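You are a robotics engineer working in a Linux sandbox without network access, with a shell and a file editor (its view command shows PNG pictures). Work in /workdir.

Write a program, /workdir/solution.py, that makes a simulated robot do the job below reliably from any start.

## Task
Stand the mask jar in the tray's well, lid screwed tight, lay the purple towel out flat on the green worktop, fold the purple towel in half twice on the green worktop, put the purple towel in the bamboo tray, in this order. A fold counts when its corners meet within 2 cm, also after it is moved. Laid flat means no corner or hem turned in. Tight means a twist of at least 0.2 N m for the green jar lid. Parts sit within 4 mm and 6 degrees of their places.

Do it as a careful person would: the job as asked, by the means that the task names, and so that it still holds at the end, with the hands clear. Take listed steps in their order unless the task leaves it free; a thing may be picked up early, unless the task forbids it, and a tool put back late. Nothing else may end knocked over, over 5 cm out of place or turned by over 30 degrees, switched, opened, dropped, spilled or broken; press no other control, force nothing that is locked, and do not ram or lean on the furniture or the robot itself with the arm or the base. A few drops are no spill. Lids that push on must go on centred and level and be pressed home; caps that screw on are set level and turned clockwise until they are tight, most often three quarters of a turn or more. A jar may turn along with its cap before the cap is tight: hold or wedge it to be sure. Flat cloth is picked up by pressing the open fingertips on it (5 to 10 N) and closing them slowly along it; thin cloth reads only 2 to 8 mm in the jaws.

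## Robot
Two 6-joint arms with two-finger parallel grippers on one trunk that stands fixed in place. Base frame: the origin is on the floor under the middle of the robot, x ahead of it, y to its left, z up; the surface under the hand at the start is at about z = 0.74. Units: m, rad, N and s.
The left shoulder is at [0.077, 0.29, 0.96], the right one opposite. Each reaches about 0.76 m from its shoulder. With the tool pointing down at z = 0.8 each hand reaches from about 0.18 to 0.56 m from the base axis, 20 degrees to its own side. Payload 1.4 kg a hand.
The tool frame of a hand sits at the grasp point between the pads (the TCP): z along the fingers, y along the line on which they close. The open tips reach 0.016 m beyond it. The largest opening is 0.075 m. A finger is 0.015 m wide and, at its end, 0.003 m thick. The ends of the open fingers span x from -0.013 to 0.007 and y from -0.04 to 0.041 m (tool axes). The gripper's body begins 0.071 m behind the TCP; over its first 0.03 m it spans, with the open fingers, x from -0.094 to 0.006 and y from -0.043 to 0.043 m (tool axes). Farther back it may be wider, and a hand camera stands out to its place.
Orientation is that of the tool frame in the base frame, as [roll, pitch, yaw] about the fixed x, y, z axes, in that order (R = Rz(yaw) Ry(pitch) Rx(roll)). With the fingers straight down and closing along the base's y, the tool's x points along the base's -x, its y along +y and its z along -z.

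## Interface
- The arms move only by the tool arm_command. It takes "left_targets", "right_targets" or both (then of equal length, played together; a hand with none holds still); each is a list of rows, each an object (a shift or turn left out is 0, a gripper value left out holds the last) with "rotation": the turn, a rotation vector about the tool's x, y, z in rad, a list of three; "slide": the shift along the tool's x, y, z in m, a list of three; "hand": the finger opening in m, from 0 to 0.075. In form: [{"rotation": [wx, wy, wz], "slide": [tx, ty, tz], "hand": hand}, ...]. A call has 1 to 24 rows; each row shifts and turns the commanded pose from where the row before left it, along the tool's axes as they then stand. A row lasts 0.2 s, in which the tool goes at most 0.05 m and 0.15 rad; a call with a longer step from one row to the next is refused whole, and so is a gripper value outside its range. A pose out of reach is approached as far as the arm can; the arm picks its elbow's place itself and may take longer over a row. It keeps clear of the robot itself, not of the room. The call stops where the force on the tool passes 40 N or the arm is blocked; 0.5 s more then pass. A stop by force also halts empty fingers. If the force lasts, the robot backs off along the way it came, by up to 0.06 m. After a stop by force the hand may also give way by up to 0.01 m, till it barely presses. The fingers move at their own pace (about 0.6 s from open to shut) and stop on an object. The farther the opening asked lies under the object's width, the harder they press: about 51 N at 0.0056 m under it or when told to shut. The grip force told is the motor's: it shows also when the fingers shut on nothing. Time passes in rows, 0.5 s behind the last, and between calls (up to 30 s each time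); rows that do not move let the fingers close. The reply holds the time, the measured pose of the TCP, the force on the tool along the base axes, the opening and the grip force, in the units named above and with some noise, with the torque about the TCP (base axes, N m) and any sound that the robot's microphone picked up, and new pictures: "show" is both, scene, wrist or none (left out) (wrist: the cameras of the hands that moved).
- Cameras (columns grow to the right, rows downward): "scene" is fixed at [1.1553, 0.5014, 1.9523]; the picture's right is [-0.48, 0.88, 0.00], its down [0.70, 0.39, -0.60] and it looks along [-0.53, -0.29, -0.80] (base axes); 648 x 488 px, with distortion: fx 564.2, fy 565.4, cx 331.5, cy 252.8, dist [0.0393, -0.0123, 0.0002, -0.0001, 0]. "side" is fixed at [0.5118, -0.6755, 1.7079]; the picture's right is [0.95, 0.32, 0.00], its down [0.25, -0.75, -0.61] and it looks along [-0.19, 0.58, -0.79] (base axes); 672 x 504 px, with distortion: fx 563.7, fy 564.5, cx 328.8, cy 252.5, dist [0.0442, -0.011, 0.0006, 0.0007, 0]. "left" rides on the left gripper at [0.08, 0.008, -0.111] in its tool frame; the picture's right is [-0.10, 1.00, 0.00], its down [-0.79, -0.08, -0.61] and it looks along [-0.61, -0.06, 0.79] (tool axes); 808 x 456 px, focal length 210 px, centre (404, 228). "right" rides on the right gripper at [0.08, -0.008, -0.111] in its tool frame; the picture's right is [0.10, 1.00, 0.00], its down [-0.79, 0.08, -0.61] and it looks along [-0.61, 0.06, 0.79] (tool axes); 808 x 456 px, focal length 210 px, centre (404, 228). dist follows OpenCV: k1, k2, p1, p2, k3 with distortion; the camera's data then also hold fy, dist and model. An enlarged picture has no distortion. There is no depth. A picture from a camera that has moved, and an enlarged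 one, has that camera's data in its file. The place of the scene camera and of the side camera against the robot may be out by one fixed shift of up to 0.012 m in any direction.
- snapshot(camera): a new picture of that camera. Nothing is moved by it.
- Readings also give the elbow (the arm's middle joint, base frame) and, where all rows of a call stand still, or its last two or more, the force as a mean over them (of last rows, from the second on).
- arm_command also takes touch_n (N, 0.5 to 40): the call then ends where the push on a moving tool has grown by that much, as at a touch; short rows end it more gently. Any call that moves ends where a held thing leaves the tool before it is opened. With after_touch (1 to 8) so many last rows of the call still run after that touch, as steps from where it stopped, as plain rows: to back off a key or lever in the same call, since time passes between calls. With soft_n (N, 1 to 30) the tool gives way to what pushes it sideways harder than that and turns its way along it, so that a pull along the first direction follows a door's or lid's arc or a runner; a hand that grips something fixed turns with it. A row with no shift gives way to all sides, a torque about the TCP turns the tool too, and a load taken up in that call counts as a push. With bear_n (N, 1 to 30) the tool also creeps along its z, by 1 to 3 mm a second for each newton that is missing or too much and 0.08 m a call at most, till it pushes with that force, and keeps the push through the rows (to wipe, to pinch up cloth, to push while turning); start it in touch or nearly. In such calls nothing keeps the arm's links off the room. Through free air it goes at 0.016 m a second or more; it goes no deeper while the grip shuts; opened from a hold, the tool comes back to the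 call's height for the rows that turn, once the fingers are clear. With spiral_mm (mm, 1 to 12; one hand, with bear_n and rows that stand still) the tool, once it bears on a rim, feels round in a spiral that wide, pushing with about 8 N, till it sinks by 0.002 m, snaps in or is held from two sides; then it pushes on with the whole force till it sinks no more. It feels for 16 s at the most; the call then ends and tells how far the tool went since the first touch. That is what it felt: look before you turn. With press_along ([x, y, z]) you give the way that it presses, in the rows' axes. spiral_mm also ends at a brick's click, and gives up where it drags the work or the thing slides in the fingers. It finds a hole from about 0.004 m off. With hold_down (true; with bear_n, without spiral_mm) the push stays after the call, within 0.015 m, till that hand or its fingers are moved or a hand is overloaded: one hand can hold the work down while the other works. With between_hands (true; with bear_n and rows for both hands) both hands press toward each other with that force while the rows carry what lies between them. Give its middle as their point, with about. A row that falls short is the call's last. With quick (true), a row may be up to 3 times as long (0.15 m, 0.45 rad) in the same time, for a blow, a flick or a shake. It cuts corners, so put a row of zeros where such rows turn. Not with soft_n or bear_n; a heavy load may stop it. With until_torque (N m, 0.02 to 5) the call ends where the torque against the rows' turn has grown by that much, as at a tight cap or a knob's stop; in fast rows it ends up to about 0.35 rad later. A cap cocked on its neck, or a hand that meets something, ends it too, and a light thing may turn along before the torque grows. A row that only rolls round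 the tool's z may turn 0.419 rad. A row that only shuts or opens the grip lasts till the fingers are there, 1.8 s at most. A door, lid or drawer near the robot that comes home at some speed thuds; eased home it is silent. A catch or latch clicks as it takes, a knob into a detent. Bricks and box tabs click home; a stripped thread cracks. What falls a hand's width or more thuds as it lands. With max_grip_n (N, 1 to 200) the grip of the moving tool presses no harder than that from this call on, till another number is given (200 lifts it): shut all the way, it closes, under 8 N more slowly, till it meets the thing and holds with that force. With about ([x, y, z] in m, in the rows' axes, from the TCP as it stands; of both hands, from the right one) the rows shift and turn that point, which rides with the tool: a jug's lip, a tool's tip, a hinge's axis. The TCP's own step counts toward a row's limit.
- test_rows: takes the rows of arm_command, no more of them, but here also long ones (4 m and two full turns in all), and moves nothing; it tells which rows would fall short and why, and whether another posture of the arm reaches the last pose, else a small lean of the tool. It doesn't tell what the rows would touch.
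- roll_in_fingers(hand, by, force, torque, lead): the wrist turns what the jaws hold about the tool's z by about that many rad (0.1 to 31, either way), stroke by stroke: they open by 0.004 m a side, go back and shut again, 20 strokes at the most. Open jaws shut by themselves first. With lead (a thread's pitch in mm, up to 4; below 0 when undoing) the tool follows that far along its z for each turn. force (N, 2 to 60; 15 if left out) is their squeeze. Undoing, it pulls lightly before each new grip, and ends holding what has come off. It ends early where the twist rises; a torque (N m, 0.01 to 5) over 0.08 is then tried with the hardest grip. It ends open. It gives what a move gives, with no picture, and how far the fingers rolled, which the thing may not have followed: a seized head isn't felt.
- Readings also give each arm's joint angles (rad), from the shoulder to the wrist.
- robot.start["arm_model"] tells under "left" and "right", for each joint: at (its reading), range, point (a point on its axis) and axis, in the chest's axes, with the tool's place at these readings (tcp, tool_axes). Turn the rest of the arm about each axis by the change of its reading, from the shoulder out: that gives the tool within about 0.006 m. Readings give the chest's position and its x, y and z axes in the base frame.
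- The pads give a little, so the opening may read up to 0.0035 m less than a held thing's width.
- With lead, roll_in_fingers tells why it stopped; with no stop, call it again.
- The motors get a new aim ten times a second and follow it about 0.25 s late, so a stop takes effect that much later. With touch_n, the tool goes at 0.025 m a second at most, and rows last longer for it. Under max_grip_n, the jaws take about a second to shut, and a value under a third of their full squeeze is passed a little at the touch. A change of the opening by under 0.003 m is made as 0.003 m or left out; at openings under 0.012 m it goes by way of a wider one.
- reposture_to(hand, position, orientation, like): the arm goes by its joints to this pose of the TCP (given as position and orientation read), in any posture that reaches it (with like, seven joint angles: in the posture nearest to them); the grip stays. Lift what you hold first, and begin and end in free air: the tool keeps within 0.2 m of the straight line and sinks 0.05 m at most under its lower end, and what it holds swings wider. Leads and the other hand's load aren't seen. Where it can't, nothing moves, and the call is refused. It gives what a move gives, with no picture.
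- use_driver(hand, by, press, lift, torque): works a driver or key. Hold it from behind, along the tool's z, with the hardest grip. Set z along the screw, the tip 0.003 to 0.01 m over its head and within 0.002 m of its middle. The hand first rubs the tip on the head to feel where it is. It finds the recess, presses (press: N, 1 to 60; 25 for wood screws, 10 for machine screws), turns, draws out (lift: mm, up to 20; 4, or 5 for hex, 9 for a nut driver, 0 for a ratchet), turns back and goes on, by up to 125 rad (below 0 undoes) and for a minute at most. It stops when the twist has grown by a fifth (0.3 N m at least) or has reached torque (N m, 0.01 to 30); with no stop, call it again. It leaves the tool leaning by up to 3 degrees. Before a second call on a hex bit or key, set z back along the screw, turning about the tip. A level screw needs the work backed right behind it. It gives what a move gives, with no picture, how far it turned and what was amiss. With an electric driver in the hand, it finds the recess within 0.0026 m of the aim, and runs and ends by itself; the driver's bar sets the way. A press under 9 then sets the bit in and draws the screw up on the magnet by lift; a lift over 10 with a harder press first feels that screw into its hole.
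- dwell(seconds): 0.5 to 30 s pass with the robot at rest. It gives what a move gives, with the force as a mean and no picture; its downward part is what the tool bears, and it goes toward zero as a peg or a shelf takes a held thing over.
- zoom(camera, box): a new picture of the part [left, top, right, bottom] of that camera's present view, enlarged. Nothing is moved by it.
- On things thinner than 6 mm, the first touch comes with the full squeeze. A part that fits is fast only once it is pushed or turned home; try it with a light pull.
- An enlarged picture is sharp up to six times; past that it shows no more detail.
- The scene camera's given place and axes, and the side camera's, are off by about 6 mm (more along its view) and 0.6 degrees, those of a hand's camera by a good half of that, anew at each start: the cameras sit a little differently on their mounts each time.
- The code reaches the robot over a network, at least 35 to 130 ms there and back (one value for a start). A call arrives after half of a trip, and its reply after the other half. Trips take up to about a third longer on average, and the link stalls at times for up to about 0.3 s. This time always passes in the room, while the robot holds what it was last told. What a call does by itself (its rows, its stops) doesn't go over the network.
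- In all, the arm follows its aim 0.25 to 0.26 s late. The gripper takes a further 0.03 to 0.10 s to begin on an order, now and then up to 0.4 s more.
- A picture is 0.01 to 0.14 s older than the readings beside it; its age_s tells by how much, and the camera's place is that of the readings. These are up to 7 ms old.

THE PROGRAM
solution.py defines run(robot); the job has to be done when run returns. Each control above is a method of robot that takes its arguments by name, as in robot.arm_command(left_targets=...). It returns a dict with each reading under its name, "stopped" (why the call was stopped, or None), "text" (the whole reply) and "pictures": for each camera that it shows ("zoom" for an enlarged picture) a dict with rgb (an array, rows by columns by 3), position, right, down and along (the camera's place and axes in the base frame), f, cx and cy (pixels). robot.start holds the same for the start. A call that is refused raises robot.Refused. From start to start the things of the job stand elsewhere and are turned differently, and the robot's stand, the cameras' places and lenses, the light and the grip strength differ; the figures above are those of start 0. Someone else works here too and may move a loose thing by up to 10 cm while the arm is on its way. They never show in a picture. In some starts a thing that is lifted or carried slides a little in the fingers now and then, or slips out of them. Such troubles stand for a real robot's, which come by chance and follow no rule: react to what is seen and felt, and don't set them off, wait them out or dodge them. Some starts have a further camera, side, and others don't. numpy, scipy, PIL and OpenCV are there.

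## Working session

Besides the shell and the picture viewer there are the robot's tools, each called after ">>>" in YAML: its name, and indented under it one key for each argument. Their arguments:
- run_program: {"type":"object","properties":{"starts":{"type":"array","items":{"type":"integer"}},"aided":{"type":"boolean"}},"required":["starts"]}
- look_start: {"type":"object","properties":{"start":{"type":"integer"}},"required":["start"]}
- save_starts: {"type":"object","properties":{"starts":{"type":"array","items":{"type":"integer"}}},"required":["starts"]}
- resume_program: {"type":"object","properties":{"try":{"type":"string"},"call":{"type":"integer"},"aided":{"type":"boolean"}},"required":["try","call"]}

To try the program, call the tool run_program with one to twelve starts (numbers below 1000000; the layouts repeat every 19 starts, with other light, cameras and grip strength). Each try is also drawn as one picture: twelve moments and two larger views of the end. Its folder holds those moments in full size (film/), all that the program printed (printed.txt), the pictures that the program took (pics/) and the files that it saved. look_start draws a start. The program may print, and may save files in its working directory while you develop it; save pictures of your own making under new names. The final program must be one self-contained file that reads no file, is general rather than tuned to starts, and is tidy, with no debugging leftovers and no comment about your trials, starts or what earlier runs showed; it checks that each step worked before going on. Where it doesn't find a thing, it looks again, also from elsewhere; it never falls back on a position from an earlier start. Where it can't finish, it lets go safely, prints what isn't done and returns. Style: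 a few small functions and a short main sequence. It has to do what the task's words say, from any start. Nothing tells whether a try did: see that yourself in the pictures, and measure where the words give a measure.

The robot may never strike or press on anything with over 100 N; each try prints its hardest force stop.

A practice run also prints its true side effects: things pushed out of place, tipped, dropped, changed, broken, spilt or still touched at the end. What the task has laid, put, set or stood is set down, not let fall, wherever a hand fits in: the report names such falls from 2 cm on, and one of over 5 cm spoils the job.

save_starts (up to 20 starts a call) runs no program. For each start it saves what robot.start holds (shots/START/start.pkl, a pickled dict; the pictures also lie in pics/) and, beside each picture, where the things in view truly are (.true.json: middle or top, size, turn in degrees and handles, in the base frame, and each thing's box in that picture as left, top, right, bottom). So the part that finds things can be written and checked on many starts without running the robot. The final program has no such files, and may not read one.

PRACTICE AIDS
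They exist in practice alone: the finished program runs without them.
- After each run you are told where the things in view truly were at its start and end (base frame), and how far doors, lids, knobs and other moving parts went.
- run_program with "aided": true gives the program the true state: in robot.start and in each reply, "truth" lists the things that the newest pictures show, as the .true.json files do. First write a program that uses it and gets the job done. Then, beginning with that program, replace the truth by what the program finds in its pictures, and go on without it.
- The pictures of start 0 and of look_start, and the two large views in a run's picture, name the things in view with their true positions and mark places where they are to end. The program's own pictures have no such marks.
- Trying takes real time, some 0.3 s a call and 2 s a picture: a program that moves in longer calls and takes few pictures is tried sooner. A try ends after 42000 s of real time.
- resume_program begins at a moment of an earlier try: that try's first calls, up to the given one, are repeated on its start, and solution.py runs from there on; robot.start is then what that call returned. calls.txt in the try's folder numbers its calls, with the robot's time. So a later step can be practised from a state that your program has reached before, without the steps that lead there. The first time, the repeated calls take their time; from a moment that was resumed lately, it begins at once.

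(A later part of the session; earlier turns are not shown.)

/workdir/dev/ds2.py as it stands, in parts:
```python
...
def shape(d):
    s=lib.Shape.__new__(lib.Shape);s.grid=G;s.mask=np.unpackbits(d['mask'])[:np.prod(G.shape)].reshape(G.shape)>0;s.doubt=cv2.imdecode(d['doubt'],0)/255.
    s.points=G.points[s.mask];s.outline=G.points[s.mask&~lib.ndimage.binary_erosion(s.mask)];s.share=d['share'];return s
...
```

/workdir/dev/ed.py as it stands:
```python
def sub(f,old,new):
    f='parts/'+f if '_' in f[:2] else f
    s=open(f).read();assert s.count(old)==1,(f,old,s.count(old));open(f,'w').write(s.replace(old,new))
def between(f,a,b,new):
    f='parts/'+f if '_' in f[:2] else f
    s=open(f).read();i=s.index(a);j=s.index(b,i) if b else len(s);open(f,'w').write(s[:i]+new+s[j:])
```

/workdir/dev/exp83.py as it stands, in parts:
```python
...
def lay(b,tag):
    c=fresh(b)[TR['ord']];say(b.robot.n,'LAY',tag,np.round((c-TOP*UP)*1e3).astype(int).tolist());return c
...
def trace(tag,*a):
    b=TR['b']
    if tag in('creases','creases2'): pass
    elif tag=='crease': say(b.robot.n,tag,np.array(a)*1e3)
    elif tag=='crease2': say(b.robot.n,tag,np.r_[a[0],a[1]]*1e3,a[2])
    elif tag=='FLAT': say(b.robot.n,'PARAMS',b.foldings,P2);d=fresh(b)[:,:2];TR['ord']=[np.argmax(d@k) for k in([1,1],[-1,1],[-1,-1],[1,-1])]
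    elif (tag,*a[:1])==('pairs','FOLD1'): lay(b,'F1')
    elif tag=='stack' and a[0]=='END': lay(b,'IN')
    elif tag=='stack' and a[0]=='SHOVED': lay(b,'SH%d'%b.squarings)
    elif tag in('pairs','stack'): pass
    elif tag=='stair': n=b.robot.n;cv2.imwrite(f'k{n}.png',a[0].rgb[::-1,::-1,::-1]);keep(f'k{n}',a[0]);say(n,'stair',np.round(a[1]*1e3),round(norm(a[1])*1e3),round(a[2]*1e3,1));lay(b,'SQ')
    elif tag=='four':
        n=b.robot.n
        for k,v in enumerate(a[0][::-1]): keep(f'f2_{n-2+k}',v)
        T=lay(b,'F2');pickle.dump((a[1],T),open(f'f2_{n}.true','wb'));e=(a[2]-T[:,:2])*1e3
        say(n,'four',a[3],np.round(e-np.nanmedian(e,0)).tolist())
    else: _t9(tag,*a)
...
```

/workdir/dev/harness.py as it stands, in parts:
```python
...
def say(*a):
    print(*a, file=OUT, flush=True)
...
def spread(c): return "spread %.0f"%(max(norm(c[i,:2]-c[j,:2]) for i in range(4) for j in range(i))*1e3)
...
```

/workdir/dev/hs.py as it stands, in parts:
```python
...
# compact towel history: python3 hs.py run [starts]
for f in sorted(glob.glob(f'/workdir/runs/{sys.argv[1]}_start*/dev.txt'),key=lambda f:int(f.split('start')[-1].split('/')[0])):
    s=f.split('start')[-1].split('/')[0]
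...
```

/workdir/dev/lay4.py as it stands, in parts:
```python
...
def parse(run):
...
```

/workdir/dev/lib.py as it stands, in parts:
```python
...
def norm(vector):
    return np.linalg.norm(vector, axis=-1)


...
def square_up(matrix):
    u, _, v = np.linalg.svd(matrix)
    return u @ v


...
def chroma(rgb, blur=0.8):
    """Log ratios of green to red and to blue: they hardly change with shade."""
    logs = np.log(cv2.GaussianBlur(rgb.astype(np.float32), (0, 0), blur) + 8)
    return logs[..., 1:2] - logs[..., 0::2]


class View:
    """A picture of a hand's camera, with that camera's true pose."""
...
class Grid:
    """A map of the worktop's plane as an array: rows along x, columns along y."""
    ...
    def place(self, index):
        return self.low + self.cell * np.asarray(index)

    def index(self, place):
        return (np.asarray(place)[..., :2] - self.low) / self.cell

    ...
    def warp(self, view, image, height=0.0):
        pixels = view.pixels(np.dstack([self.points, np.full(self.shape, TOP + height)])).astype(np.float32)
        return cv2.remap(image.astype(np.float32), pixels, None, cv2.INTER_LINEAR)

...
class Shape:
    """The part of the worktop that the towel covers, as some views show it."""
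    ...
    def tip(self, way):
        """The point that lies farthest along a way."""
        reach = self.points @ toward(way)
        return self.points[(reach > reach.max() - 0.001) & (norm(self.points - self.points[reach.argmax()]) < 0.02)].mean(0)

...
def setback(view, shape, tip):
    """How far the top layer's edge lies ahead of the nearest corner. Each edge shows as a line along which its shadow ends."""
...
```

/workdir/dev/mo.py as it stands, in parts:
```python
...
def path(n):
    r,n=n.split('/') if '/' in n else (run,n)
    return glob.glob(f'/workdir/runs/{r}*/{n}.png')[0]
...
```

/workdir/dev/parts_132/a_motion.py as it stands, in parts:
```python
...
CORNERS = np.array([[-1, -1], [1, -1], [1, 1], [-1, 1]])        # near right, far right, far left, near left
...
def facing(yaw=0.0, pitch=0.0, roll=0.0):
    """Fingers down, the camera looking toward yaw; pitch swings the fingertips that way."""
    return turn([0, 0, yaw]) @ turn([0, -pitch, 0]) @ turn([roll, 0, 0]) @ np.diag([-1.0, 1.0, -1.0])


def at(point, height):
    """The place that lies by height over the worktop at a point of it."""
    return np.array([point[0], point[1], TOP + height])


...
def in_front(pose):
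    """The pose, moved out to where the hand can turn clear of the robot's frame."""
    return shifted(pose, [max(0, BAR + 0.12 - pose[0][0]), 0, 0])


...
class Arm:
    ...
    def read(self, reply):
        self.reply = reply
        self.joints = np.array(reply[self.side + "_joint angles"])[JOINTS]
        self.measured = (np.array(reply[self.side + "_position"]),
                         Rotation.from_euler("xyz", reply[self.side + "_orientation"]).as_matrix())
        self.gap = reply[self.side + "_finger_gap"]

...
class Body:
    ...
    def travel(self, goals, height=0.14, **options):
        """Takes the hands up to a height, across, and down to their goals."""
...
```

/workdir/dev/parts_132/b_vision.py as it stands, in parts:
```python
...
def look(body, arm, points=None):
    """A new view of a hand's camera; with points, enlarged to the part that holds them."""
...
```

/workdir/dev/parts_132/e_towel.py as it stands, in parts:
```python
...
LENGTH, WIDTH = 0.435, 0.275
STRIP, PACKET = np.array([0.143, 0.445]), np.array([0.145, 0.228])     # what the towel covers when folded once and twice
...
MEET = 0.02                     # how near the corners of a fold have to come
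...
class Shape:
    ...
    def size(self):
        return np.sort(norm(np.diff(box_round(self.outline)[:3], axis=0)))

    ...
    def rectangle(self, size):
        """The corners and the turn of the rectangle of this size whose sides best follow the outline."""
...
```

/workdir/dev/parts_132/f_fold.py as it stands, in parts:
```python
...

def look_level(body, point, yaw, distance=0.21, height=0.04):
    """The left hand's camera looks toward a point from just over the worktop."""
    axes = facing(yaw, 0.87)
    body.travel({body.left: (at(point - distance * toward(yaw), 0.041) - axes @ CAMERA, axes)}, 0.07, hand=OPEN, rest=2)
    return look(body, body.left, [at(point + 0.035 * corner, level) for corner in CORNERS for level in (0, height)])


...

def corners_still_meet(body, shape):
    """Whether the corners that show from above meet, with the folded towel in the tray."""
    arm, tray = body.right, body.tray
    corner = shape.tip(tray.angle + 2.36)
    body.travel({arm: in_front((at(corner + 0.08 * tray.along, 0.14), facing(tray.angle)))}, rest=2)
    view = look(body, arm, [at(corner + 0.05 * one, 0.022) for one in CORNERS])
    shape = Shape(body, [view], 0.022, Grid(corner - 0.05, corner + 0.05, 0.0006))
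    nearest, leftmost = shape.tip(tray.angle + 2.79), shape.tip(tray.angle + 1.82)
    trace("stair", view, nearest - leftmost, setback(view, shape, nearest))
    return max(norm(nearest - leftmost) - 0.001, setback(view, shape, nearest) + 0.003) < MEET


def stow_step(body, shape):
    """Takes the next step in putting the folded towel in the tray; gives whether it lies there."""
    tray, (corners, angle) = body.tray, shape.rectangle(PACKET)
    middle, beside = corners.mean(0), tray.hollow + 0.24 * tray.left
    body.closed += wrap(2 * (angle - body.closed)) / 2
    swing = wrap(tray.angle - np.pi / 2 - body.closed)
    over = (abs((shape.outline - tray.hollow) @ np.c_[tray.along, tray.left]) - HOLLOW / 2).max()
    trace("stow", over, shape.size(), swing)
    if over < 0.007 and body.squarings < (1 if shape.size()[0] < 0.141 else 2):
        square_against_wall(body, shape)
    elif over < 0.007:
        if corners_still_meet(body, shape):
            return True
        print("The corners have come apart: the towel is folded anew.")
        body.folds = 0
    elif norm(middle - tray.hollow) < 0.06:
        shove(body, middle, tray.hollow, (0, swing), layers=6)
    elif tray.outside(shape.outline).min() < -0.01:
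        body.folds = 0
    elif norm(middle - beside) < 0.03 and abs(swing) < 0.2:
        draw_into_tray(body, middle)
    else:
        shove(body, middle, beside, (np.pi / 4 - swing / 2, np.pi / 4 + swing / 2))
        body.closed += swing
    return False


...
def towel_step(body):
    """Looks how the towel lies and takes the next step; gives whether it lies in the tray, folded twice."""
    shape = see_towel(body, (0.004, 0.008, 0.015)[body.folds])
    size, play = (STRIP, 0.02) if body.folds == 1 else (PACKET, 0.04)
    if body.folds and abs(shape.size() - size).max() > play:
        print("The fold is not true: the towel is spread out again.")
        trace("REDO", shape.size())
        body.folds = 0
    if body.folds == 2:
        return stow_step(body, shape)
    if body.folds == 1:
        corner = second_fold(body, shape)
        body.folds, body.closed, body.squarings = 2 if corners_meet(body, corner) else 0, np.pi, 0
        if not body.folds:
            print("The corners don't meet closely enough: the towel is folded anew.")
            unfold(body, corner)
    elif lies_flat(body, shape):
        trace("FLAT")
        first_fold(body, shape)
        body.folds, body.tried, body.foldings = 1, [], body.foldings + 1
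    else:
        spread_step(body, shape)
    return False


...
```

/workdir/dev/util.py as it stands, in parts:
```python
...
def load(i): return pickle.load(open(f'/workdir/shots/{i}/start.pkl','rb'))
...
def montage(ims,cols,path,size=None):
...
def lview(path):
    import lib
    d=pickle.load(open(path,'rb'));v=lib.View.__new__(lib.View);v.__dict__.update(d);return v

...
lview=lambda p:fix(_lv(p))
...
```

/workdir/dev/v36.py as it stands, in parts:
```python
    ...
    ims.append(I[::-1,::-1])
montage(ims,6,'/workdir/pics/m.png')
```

```bash
cd /workdir/dev; sed -n 40,313p parts/a_motion.py
```

```text
def facing(yaw=0.0, pitch=0.0, roll=0.0):
    """Fingers down, the camera looking toward yaw; pitch swings the fingertips that way."""
    return turn([0, 0, yaw]) @ turn([0, -pitch, 0]) @ turn([roll, 0, 0]) @ np.diag([-1.0, 1.0, -1.0])


def at(point, height):
    """The place that lies by height over the worktop at a point of it."""
    return np.array([point[0], point[1], TOP + height])


def norm(vector):
    return np.linalg.norm(vector, axis=-1)


def unit(vector):
    return vector / np.maximum(norm(vector), 1e-9)[..., None]


def heading(vector):
    return np.arctan2(vector[1], vector[0])


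def toward(angle):
    return np.array([np.cos(angle), np.sin(angle)])


def wrap(angle):
    return (angle + np.pi) % (2 * np.pi) - np.pi


def shifted(pose, shift):
    return pose[0] + shift, pose[1]


def backed_off(pose, by):
    return shifted(pose, -by * pose[1][:, 2])


def raised(pose, height):
    return shifted(pose, max(0, TOP + height - pose[0][2]) * UP)


def in_front(pose):
    """The pose, moved out to where the hand can turn clear of the robot's frame."""
    return shifted(pose, [max(0, BAR + 0.12 - pose[0][0]), 0, 0])


def square_up(matrix):
    u, _, v = np.linalg.svd(matrix)
    return u @ v


# ---------------------------------------------------------------- arms

class Arm:
    """One arm's kinematics, with the errors of its readings: joint zeros, base place and tilt, camera mount."""

    def __init__(self, side, start):
        model = start["arm_model"][side]
        chest = np.array(start["chest position"])
        self.side, self.sign = side, 1 if side == "left" else -1
        self.zero = np.array(model["at"])[JOINTS]
        self.limits = np.array(model["range"])[JOINTS]
        self.points = np.array(model["point"])[JOINTS] + chest
        self.axes = unit(np.array(model["axis"])[JOINTS])
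        self.tool = np.array(model["tcp"]) + chest, square_up(np.array(model["tool_axes"]).T)
        self.errors = np.zeros(17)
        self.read(start)
        self.aim, self.lost, self.load, self.misses = self.measured, False, None, 0

    def read(self, reply):
        self.reply = reply
        self.joints = np.array(reply[self.side + "_joint angles"])[JOINTS]
        self.measured = (np.array(reply[self.side + "_position"]),
                         Rotation.from_euler("xyz", reply[self.side + "_orientation"]).as_matrix())
        self.gap = reply[self.side + "_finger_gap"]

    def chain(self, joints):
        axes, shift, points, ways = np.eye(3), np.zeros(3), [], []
        for point, axis, angle in zip(self.points, self.axes, joints - self.zero):
            points.append(axes @ point + shift)
            ways.append(axes @ axis)
            step = turn(axis * angle)
            shift, axes = shift + axes @ (point - step @ point), axes @ step
        return axes @ self.tool[0] + shift, axes @ self.tool[1], np.array(points), np.array(ways)

    def corrected(self, joints, place, axes, errors, mount=False):
        """Where a frame that rides on the hand truly is, given where it was read."""
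        read, true = self.chain(joints), self.chain(joints + errors[:6])
        place, axes = read[1].T @ (place - read[0]), read[1].T @ axes
        if mount:
            place, axes = place + errors[11:14], turn(errors[14:17]) @ axes
        tilt = turn([*errors[9:11], 0])
        place = true[0] + true[1] @ place - self.points[0]
        return self.points[0] + errors[6:9] + tilt @ place, tilt @ true[1] @ axes

    @property
    def pose(self):
        return self.corrected(self.joints, *self.measured, self.errors)

    def solve(self, place, axes):
        """The joint readings at which the tool truly has this pose, or None where it is out of reach."""
        tilt = turn([*self.errors[9:11], 0])
        place, axes = self.points[0] + tilt.T @ (place - self.points[0] - self.errors[6:9]), tilt.T @ axes
        wrist = place - 0.044 * axes[:, 0] - 0.186 * axes[:, 2] - self.points[0]
        swing = heading(wrist)
        x, y, z = (turn([0, 0, -swing]) @ axes).T
        joints = np.array([-self.sign * swing, 0.5, 1.5, 1.0 - np.arctan2(z[0], -z[2]),
                           np.pi / 2 - self.sign * np.arcsin(z[1]), self.sign * np.arctan2(-x[1], y[1])])
        for _ in range(30):
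            now, now_axes, points, ways = self.chain(joints)
            miss = np.r_[place - now, turn_between(now_axes, axes)]
            if norm(miss) < 1e-5:
                joints = joints - self.errors[:6]
                inside = (joints > self.limits[:, 0] + 0.04) & (joints < self.limits[:, 1] - 0.04)
                return joints if inside.all() and joints[2] > STRAIGHTEST else None
            slope = np.c_[np.cross(ways, now - points), ways].T
            step = np.linalg.solve(slope.T @ slope + 1e-6 * np.eye(6), slope.T @ miss)
            joints = joints + step * min(1.0, 0.4 / abs(step).max())
        return None

    def reaches(self, *poses):
        return all(self.solve(*pose) is not None for pose in poses)

    def lean(self, place, axes):
        """The axes with the fingertips swung outward or inward no more than it takes to reach the place."""
        out = unit((place - self.points[0]) * [1, 1, 0])
        for angle in np.r_[0:1.7:0.04, -0.04:-0.8:-0.04]:
            if self.reaches((place + 0.012 * angle * out, swung := turn(angle * np.cross(out, UP)) @ axes), (place, swung)):
                return swung
        raise Failed(f"the {self.side} hand can't reach {np.round(place, 2)}")

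    def command(self, pose):
        """What the arm has to be told for the tool to take a true pose."""
        return self.chain(self.solve(pose[0], self.lean(*pose)))[:2]

    @property
    def aimed(self):
        return self.corrected(self.joints, *self.aim, self.errors)

    def give(self, place, force):
        """How far below a surface the soft arm has to be aimed to press on it with this force."""
        return force * max(0.22, norm(place[:2] - self.points[1, :2])) ** 2 / 60


def blend(first, second, share):
    return first[0] + share * (second[0] - first[0]), turn(share * turn_between(first[1], second[1])) @ first[1]


def fill_in(paths, step, swing):
    """The arms' paths with poses put between, so that they keep pace and go by no more than step and swing at a time."""
    poses = {arm: [path[0]] for arm, path in paths.items()}
    for goals in zip(*paths.values()):
        legs = {arm: (poses[arm][-1], goal) for arm, goal in zip(paths, goals)}
        count = max(max(norm(goal[0] - last[0]) / step, norm(turn_between(last[1], goal[1])) / swing) for last, goal in legs.values())
        count = int(np.ceil(count - 0.01))
        for arm, leg in legs.items():
            poses[arm] += [blend(*leg, (i + 1) / count) for i in range(count)]
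    return poses


def rows_through(poses):
    return [{"slide": ((goal[0] - place) @ axes).tolist(), "rotation": (turn_between(axes, goal[1]) @ axes).tolist()}
            for (place, axes), goal in zip(poses, poses[1:])]


class Body:
    """The robot, moved in true poses, and what it knows of the job."""

    def __init__(self, robot):
        self.robot, self.reply = robot, robot.start
        self.left, self.right = self.arms = Arm("left", robot.start), Arm("right", robot.start)
        self.worktop, self.tray, self.views = None, None, []
        self.troubled = False       # whether the last step went wrong
        self.searching = False      # whether it missed a thing, so that the next look is taken from elsewhere too
        self.tight = False          # whether the lid has been screwed tight
        self.tried = []             # for each time the towel was laid out: how much of it lay open, and the edge taken
        self.folds = 0              # how many folds the towel has now
        self.foldings = 0           # how often its folding was begun
        self.squarings = 0          # how often it was pushed against the tray's wall
        self.closed = np.pi         # the way that the folded towel's closed long side looks

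    def other(self, arm):
        return self.right if arm is self.left else self.left

    def take(self, reply):
        self.reply = reply
        for arm in self.arms:
            arm.read(reply)
        return reply

    def send(self, rows, **options):
        """Plays rows for one or both arms; gives why they were cut short, or None."""
        for first in range(0, max(map(len, rows.values())), 24):
            targets = {arm.side + "_targets": part[first:first + 24] for arm, part in rows.items()}
            try:
                reply = self.take(self.robot.arm_command(**targets, **options))
                stopped = reply["stopped"] or "approached as far as" in reply["text"]
            except self.robot.Refused as refusal:
                stopped = str(refusal)
            if stopped:
                for arm in self.arms:
                    arm.aim, arm.lost = arm.measured, True
                return stopped
        return None

    def move(self, paths, step=0.035, hand=None, rest=1, **options):
        """Takes the arms through their poses together. hand: an opening, or those at the start and the end."""
        paths = fill_in({arm: [arm.aimed, *path] for arm, path in paths.items()}, step, step / 0.27)
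        paths = fill_in({arm: [arm.aim, *map(arm.command, path[1:])] for arm, path in paths.items()}, 0.049, 0.147)
        rows = {arm: rows_through(path) for arm, path in paths.items()}
        for arm, part in rows.items():
            arm.aim = paths[arm][-1]
            if hand is not None:
                for row, opening in zip(part, np.linspace(*np.broadcast_to(hand, 2), len(part) + 1)[1:]):
                    row["hand"] = float(opening)
        return self.send({arm: part + [{}] * rest for arm, part in rows.items()}, **options)

    def go(self, arm, *poses, **options):
        return self.move({arm: poses}, **options)

    def grip(self, arms, opening, force=200):
        return self.send({arm: [{"hand": opening}] for arm in arms}, max_grip_n=force)

    def settle(self, arm, *poses):
        """Goes through the poses, each time making up for how far the soft arm stayed off the one before."""
        for place, axes in poses:
            aimed, now = arm.aimed, arm.pose
            if self.go(arm, (place + aimed[0] - now[0], aimed[1] @ now[1].T @ axes), step=0.02, rest=2):
                raise Failed(f"the {arm.side} hand met something")

    def travel(self, goals, height=0.14, **options):
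        """Takes the hands up to a height, across, and down to their goals."""
        for arm in goals:
            if arm.lost:
                self.renew_aim(arm)
        ways = {arm: [raised(arm.aimed, 0.07), in_front(raised(arm.aimed, height)), in_front(raised(goal, height)),
                      raised(goal, 0.07), goal] for arm, goal in goals.items()}
        if self.move(ways, **options):
            raise Failed("a hand was stopped on its way")

    def renew_aim(self, arm):
        """After a stop the commanded pose isn't known exactly: this takes the hand into free air and sets it anew."""
        for aside in [0, 0, 0], [0, 0.06 * arm.sign, 0], [0.05, 0, 0]:
            if not self.go(arm, start := shifted(arm.aimed, aside), in_front(raised(start, 0.09))):
                break
        if norm(arm.pose[0] - self.other(arm).pose[0]) < 0.3:
            self.go(arm, shifted(arm.aimed, [0, 0.06 * arm.sign, 0]))
        angles = Rotation.from_matrix(arm.aim[1]).as_euler("xyz")
        try:
            self.take(self.robot.reposture_to(hand=arm.side, position=arm.aim[0].tolist(), orientation=angles.tolist(),
                                              like=self.reply[arm.side + "_joint angles"]))
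            arm.lost = False
        except self.robot.Refused:
            arm.aim = arm.measured

    def fits(self, arm, *poses):
        """Whether the arm reaches the poses with its hand clear of the furniture, the tray and the robot itself."""
        corners = np.concatenate([place + HAND @ axes.T - TOP * UP for place, axes in poses])
        x, y, height = corners.T
        beyond = np.maximum(y - self.worktop.left, self.worktop.right - y)
        needed = np.select([x > self.worktop.far - 0.01, beyond > 0.12, beyond > 0, norm(corners[:, :2] - self.tray.well) < 0.065,
                            self.tray.outside(corners[:, :2]) < 0.02], [np.inf, 0.2, 0.09, 0.07, 0.038], 0.012)
        if (height < needed).any() or not arm.reaches(*poses):
            return False
        if x.min() > BAR + 0.03 and min(norm(pose[0] - self.other(arm).pose[0]) for pose in poses) > 0.25:
            return True
        try:
            rows = rows_through([arm.aim, *map(arm.command, [in_front(poses[0]), *poses])])
        except Failed:
            return False
        return "short" not in self.robot.test_rows(**{arm.side + "_targets": rows})["text"]
```

```bash
cd /workdir/dev; cat > t_.py <<'E'
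from lay4 import *
import numpy as np
for run in ('120','130','131'):
    for c in parse(run):
        if 'F1' in c and 'F2' in c:
            p=c['F1'];l=(p[1]-p[0]);r=(p[2]-p[3])
            if max(np.hypot(*l[:2]),np.hypot(*r[:2]))>18.5: print(run,c['d'],c['nF1'],l,r,'%.0f %.0f'%(np.hypot(*l[:2]),np.hypot(*r[:2])),'F2 %d'%spread(c['F2']),'ACCEPTED' if 'IN' in c else '')
print(sum('IN' in c for run in ('120','130','131') for c in parse(run)))
E
python3 t_.py; grep -n "tag=='corner'" -A8 harness.py | cut -c1-260; ls ../runs/131_start325/c3[45]*.view; grep "LAY F1" ../runs/131_start325/dev.txt
```

```text
120 213 259 [19.  4. 13.] [ 4. 11.  5.] 19 12 F2 20 
120 213 412 [0. 7. 8.] [14. 19. 12.] 7 24 F2 17 
120 213 647 [5. 5. 5.] [11. 15. 14.] 7 19 F2 10 ACCEPTED
120 215 358 [15. -1.  6.] [10. 16. 12.] 15 19 F2 18 ACCEPTED
120 215 974 [-3.  6.  4.] [11. 20. 12.] 7 23 F2 15 ACCEPTED
120 217 379 [0. 6. 6.] [13. 15. 13.] 6 20 F2 15 
120 219 470 [5. 4. 4.] [ 9. 21. 15.] 6 23 F2 16 
120 221 321 [21.  2. 14.] [12. 12. 12.] 21 17 F2 23 
120 221 459 [13. -9.  4.] [ 8. 18. 14.] 16 20 F2 19 
120 222 410 [3. 3. 8.] [12. 19.  9.] 4 22 F2 16 
130 305 287 [-3. -1. 13.] [10. 16. 10.] 3 19 F2 8 ACCEPTED
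130 307 622 [ 0.  4. 18.] [10. 17. 13.] 4 20 F2 22 
130 307 1007 [12. -6.  5.] [12. 25.  0.] 13 28 F2 24 
130 311 484 [12. -5.  1.] [11. 16. 11.] 13 19 F2 20 
130 316 454 [ 7. -1. 12.] [ 5. 18.  5.] 7 19 F2 22 
130 316 802 [-1.  4. 13.] [12. 20. 11.] 4 23 F2 22 
131 322 864 [-2.  7. 14.] [ 6. 19. 15.] 7 20 F2 11 ACCEPTED
131 323 238 [20.  8.  8.] [22. 28. 28.] 22 36 F2 42 
131 323 638 [ 6.  3. 11.] [18. 19.  0.] 7 26 F2 21 
131 327 542 [0. 5. 6.] [11. 15. 12.] 5 19 F2 24 
49
267:        if tag=='corner':
268-            v,tip,h=a;I=v.rgb.copy();p=v.pixels(at(tip,h));cv2.circle(I,(int(p[0]+.5),int(p[1]+.5)),3,(255,255,0),-1);cv2.imwrite(f'c{b.robot.n}.png',I[::-1,::-1,::-1]);keep(f'c{b.robot.n}',v);pickle.dump((tip,mine(b,b.robot.truth['purple towel']['own_corn
269-            if 'purple towel' in b.robot.truth:
270-                c=mine(b,b.robot.truth['purple towel']['own_corners'])[:,:2];d=(tip-c)*1e3
271-                say(b.robot.n,'corner',v.arm.side[0],np.round(tip*1e3),'seen-true',[(k,*np.round(d[k],1).tolist()) for k in range(4) if norm(d[k])<45])
272-        elif tag=='look': v=look(b,a[0],[at(a[1]+.06*c,.01) for c in CORNERS]);keep(f'l{b.robot.n}',v);cv2.imwrite(f'l{b.robot.n}.png',v.rgb[::-1,::-1,::-1])
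273-        elif tag=='pairs': pairs(b,a[0])
274-        elif tag=='stack': stack2(b,a[0])
275-        else: _trace2(tag,*a)
../runs/131_start325/c340.view
../runs/131_start325/c351.view
../runs/131_start325/c357.view
345 LAY F1 [[481, 244, 3], [480, 249, 17], [470, -176, 13], [467, -191, 8]]
505 LAY F1 [[479, 257, 3], [481, 263, 13], [477, -165, 15], [468, -180, 3]]
699 LAY F1 [[470, 273, 3], [475, 269, 20], [481, -147, 13], [474, -162, 3]]
```

```bash
cd /workdir/dev; cat > v37.py <<'E'
import sys,glob,types,os
from util import *
from lib import *
from lay4 import parse,spread
b=types.SimpleNamespace(worktop=types.SimpleNamespace(room=lambda p:np.ones(p.shape[:-1])))
R=[]
for run in ('120','130','131'):
  for c in parse(run):
    if 'F1' not in c or 'F2' not in c: continue
    d=f"/workdir/runs/{run}_start{c['d']}/"
    n=next(n for n in range(c['nF1']+1,c['nF1']+30) if os.path.exists(d+f'c{n}.view'))
    v=lview(d+f'c{n}.view');tip=pickle.load(open(d+f'c{n}.true','rb'))[0]
    s=Shape(b,[v],0.007,Grid(tip-0.06,tip+0.06,0.0006))
    e=(s.tip(-0.35)-s.tip(-1.25))*1e3;r=(c['F1'][2]-c['F1'][3])
    R.append([*r,norm(r[:2]),*e,norm(e),'IN' in c])
R=np.array(sorted(R,key=lambda r:r[3]));np.set_printoptions(precision=0,suppress=True,linewidth=150)
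print(' '.join('%.0f/%.0f%s'%(r[3],r[6],'*'*int(r[7])) for r in R));print(R[-14:]);E=R[:,4:6]-R[:,:2];np.set_printoptions(precision=1);print(np.median(E,0),E.std(0))
E
python3 v37.py
```

```text
4/12 6/15 6/17* 8/18* 8/13* 9/14 9/14* 9/16 10/20* 10/17* 11/24* 11/23* 11/20* 11/17* 12/22 12/17* 12/25 12/17* 12/21 13/25* 13/18* 13/18* 13/18 13/25 13/19* 13/22* 13/28* 14/22 14/23* 14/17* 14/27* 14/25 14/23* 14/27* 14/28* 14/19 14/20* 14/21* 14/24* 15/26* 15/28 15/28* 15/19 16/23* 16/25* 16/25* 16/20* 16/20 16/25* 16/25* 16/26 17/25* 17/27* 17/25* 17/21* 17/27 17/27* 17/22 17/26 17/27 17/24* 17/21 17/26 18/25 18/27 18/21* 18/31* 18/27* 19/29* 19/28 19/23 19/28* 19/28* 19/29 20/29 20/30 20/32 20/29* 22/29 23/33* 23/33 23/34 24/34 26/27 28/30 36/71
[[10. 16. 10. 19. 21. 18. 28.  1.]
 [11. 16. 11. 19. 22. 20. 29.  0.]
 [ 8. 18. 14. 20. 20. 21. 29.  0.]
 [10. 17. 13. 20. 23. 20. 30.  0.]
 [13. 15. 13. 20. 27. 17. 32.  0.]
 [ 6. 19. 15. 20. 19. 21. 29.  1.]
 [12. 19.  9. 22. 21. 21. 29.  0.]
 [11. 20. 12. 23. 24. 23. 33.  1.]
 [ 9. 21. 15. 23. 22. 24. 33.  0.]
 [12. 20. 11. 23. 24. 23. 34.  0.]
 [14. 19. 12. 24. 26. 23. 34.  0.]
 [18. 19.  0. 26. 20. 19. 27.  0.]
 [12. 25.  0. 28. 14. 27. 30.  0.]
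 [22. 28. 28. 36. 58. 41. 71.  0.]]
[10.5  2.6] [4.5 1.7]
```

```bash
cd /workdir/runs; ls 132_start406/pics | tail -24; cat $(ls 132_start406/pics/*zoom*.json | tail -1); sed -n '/^def look(/,/^def look_round/p' ../dev/parts/*.py | head -60
```

```text
498_left.json
498_left.png
498_right.json
498_right.png
499_left.json
499_left.png
499_right.json
499_right.png
501_right.json
501_right.png
502_zoom.json
502_zoom.png
505_left.json
505_left.png
505_right.json
505_right.png
507_left.json
507_left.png
507_right.json
507_right.png
508_left.json
508_left.png
508_right.json
508_right.png
{"position": [0.2855, -0.284, 0.9901], "right": [-0.1048, 0.9943, -0.0209], "down": [0.7696, 0.0943, 0.6315], "along": [0.6298, 0.0502, -0.7752], "f": 612.6, "cx": 368.9, "cy": 666.5, "age_s": 0.032}def look(body, arm, points=None):
    """A new view of a hand's camera; with points, enlarged to the part that holds them."""
    if points is None:
        return View(body.robot.snapshot(camera=arm.side)["pictures"][arm.side], arm)
    whole = look(body, arm)
    pixels, size = whole.pixels(points), np.array(whole.rgb.shape[1::-1])
    half = np.clip((np.ptp(pixels, axis=0) / size).max(), 1 / 6, 1) * size / 2
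    middle = np.clip((pixels.min(0) + pixels.max(0)) / 2, half, size - half)
    box = [int(round(edge)) for edge in (*(middle - half), *(middle + half))]
    return View(body.robot.zoom(camera=arm.side, box=box)["pictures"]["zoom"], arm)


# ---------------------------------------------------------------- finding the jar, its lid and the tray

def is_lid(view):
    return (view.tint[..., 0] > 0.14) & (view.tint[..., 1] > 0.03)


def is_lid_side(view):
    """The lid's green also under the coloured light that things beside it throw back."""
    return (view.tint[..., 0] > -0.1) & (view.tint.sum(-1) > 0.15)


def is_jar(view):
    return (abs(view.tint - [-0.2, -0.07]) < [0.13, 0.19]).all(-1)


def is_cream(view):
    return norm(view.tint - [-0.11, 0.06]) < 0.07


def is_tray(view):
    return (view.tint[..., 0] < -0.17) & (view.tint[..., 1] > 0.05)


def is_towel(view):
    return (view.tint[..., 0] < -0.22) & (view.tint[..., 1] < -0.34)


class Round:
    """A round thing: the height at which it is held, and its circular edges as radius, height and the colour inside.
    It may be tipped about its middle, and lie by lift above the worktop."""

    def __init__(self, name, level, circles, hollow=False, tipped=(0, 0, 0), lift=0.0):
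        self.name, self.level, self.hollow, self.tests = name, level + lift, hollow, [circle[2] for circle in circles]
        angles, axes = np.linspace(0, 2 * np.pi, 48, endpoint=False), turn(tipped)
        self.circle = np.repeat(np.arange(len(circles)), len(angles))
        radius, height = np.array([circle[:2] for circle in circles])[self.circle].T[..., None]
        self.outward = np.tile(np.c_[np.cos(angles), np.sin(angles), 0 * angles], (len(circles), 1)) @ axes.T
        self.height, self.axis, half = height.max() + lift, axes[:, 2], height.max() / 2
        self.points = radius * self.outward + (height - half) * self.axis + (half + lift) * UP
        self.faces = (1.0 * (height == height.max()) - (height == height.min())) * self.axis

    def shown(self, eye):
        """How well each point shows as an edge to an eye, which is given in the thing's own axes."""
        rays = unit(eye - self.points)
        side = (rays * self.outward).sum(1) * np.where((rays * self.faces).sum(1) > 0, -1, 1)
        return np.clip(4 * side, self.hollow, 1)
```

```bash
cd /workdir/dev; cmp ../solution.py ../runs/132_start406/solution.py && echo same; cat > v38.py <<'E'
import sys,glob,types,json
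from util import *
from lib import *
b=types.SimpleNamespace(worktop=types.SimpleNamespace(room=lambda p:np.ones(p.shape[:-1])))
ims=[]
for d in sorted(glob.glob(f'/workdir/runs/{sys.argv[1]}_start*')):
    js=sorted(glob.glob(d+'/pics/*zoom.json'),key=lambda p:int(p.split('/')[-1].split('_')[0]))
    for p in js[::-1]:
        j=json.load(open(p))
        if j['position'][1]<-0.15 and j['position'][2]>0.96 and j['position'][0]<0.4: break
    v=View.__new__(View);v.rgb=cv2.imread(p[:-4]+'png')[...,::-1].copy();v.focal=j['f'];v.centre=np.array([j['cx'],j['cy']])-.5
    v.place=np.array(j['position']);v.axes=square_up(np.c_[j['right'],j['down'],j['along']])
    H,W=v.rgb.shape[:2];v.arm=types.SimpleNamespace(colour=np.median(chroma(v.rgb)[H//2:,-W//5:].reshape(-1,2),0))
    c=v.place[:2];s=Shape(b,[v],0.022,Grid(c-0.1,c+0.1,0.001));c=s.tip(2.36);s=Shape(b,[v],0.022,Grid(c-0.05,c+0.05,0.0006))
    t1,t2=s.tip(2.79),s.tip(1.82);sb=setback(v,s,t1)
    print(d[-3:],np.round((t1-t2)*1e3,1),round(norm(t1-t2)*1e3,1),round(sb*1e3,1))
    I=np.ascontiguousarray(s.grid.warp(v,v.rgb,0.022).astype(np.uint8));I=cv2.resize(I,None,fx=1.3,fy=1.3)
    for q in (t1,t2,t1+[sb,0]): cv2.circle(I,tuple((s.grid.index(q)[::-1]*1.3).astype(int).tolist()),3,(255,255,0),1)
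    ims.append(I[::-1,::-1])
montage(ims,6,'/workdir/pics/m.png')
E
python3 v38.py 132
```

```text
same
400 [-5.6 -4.4] 7.1 10.0
401 [-6.3 -2.7] 6.8 13.0
402 [-9.5 -7.8] 12.3 5.0
403 [-2.6 -1.3] 2.9 12.5
404 [-2.8 -1.6] 3.2 13.0
405 [-12.5  -6.6] 14.1 10.5
406 [ -9.1 -10.9] 14.2 16.5
407 [-5.3 -9.2] 10.6 10.0
408 [-3.3 -1.5] 3.7 15.5
409 [-9.7 -3.6] 10.3 11.5
410 [-15.3  -6.2] 16.5 14.0
411 [-8.3 -4.4] 9.4 9.5
```

View /workdir/pics/m.png

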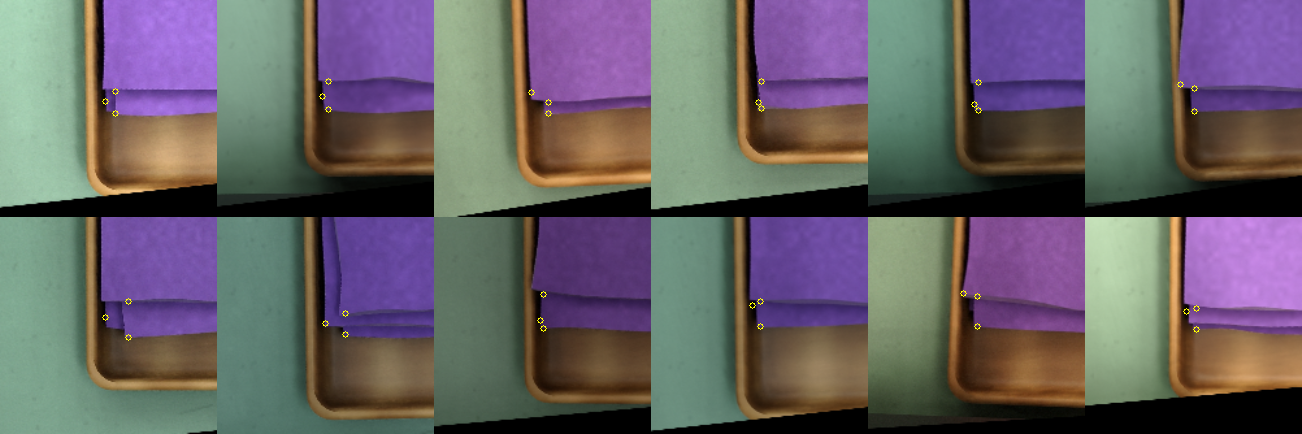

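```bash
cd /workdir/dev; cat > e_.py <<'E'
from ed import *
F="f_fold.py"
between(F,"def corners_still_meet(","def stow_step(",'''def corners_still_meet(body, shape):
    """Whether the corners that show from above meet, with the folded towel in the tray."""
    angle = body.tray.angle
    view, shape = from_above(body, shape.tip(angle + 2.36), 0.022)
    nearest, leftmost = shape.tip(angle + 2.79), shape.tip(angle + 1.82)
    ahead, aside = leftmost - nearest
    trace("stair", view, nearest - leftmost, setback(view, shape, nearest))
    return np.hypot(max(ahead, setback(view, shape, nearest) + 0.0025), aside) < MEET


''')
sub(F,"def look_level(",'''def from_above(body, corner, height):
    """The right hand's camera looks straight down on a corner of the towel; gives its view and the shape in it."""
    body.travel({body.right: in_front((at(corner + [0.08, 0], 0.14), facing()))}, rest=2)
    view = look(body, body.right, [at(corner + 0.05 * one, height) for one in CORNERS])
    return view, Shape(body, [view], height, Grid(corner - 0.05, corner + 0.05, 0.0006))


def strip_is_true(body, shape):
    """Whether the towel is folded in half, with its right corners meeting; the left ones are measured after the second fold."""
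    if abs(shape.size() - STRIP).max() > 0.02:
        return False
    angle = shape.rectangle((WIDTH / 2, LENGTH))[1]
    shape = from_above(body, shape.tip(angle - 0.785), 0.01)[1]
    trace("strip", shape.tip(angle - 0.4) - shape.tip(angle - 1.2))
    return norm(shape.tip(angle - 0.4) - shape.tip(angle - 1.2)) - 0.001 < MEET


def look_level(''')
sub(F,'''    size, play = (STRIP, 0.02) if body.folds == 1 else (PACKET, 0.04)
    if body.folds and abs(shape.size() - size).max() > play:
''','''    if body.folds and not (strip_is_true(body, shape) if body.folds == 1 else abs(shape.size() - PACKET).max() < 0.04):
''')
E
python3 e_.py
python3 - <<'E'
s=open('exp83.py').read()
s=s.replace("    elif tag=='stair':","    elif tag=='strip': c=lay(b,'ST');r=(c[2]-c[3])*1e3;say(b.robot.n,'strip',np.round(a[0]*1e3),round(norm(a[0])*1e3,1),'true',np.round(r),round(norm(r[:2]),1))\n    elif tag=='stair':",1)
open('exp83.py','w').write(s)
E
python3 build.py final; python3 lint.py; python3 build.py harness.py exp83.py
```

```text
unused globals ['run']
unused attrs set()
send UNDEFINED {'refusal'}
calibrate long 61
persist UNDEFINED {'mishap'}
1871 lines; >130: 17 max 146 functions 196
```

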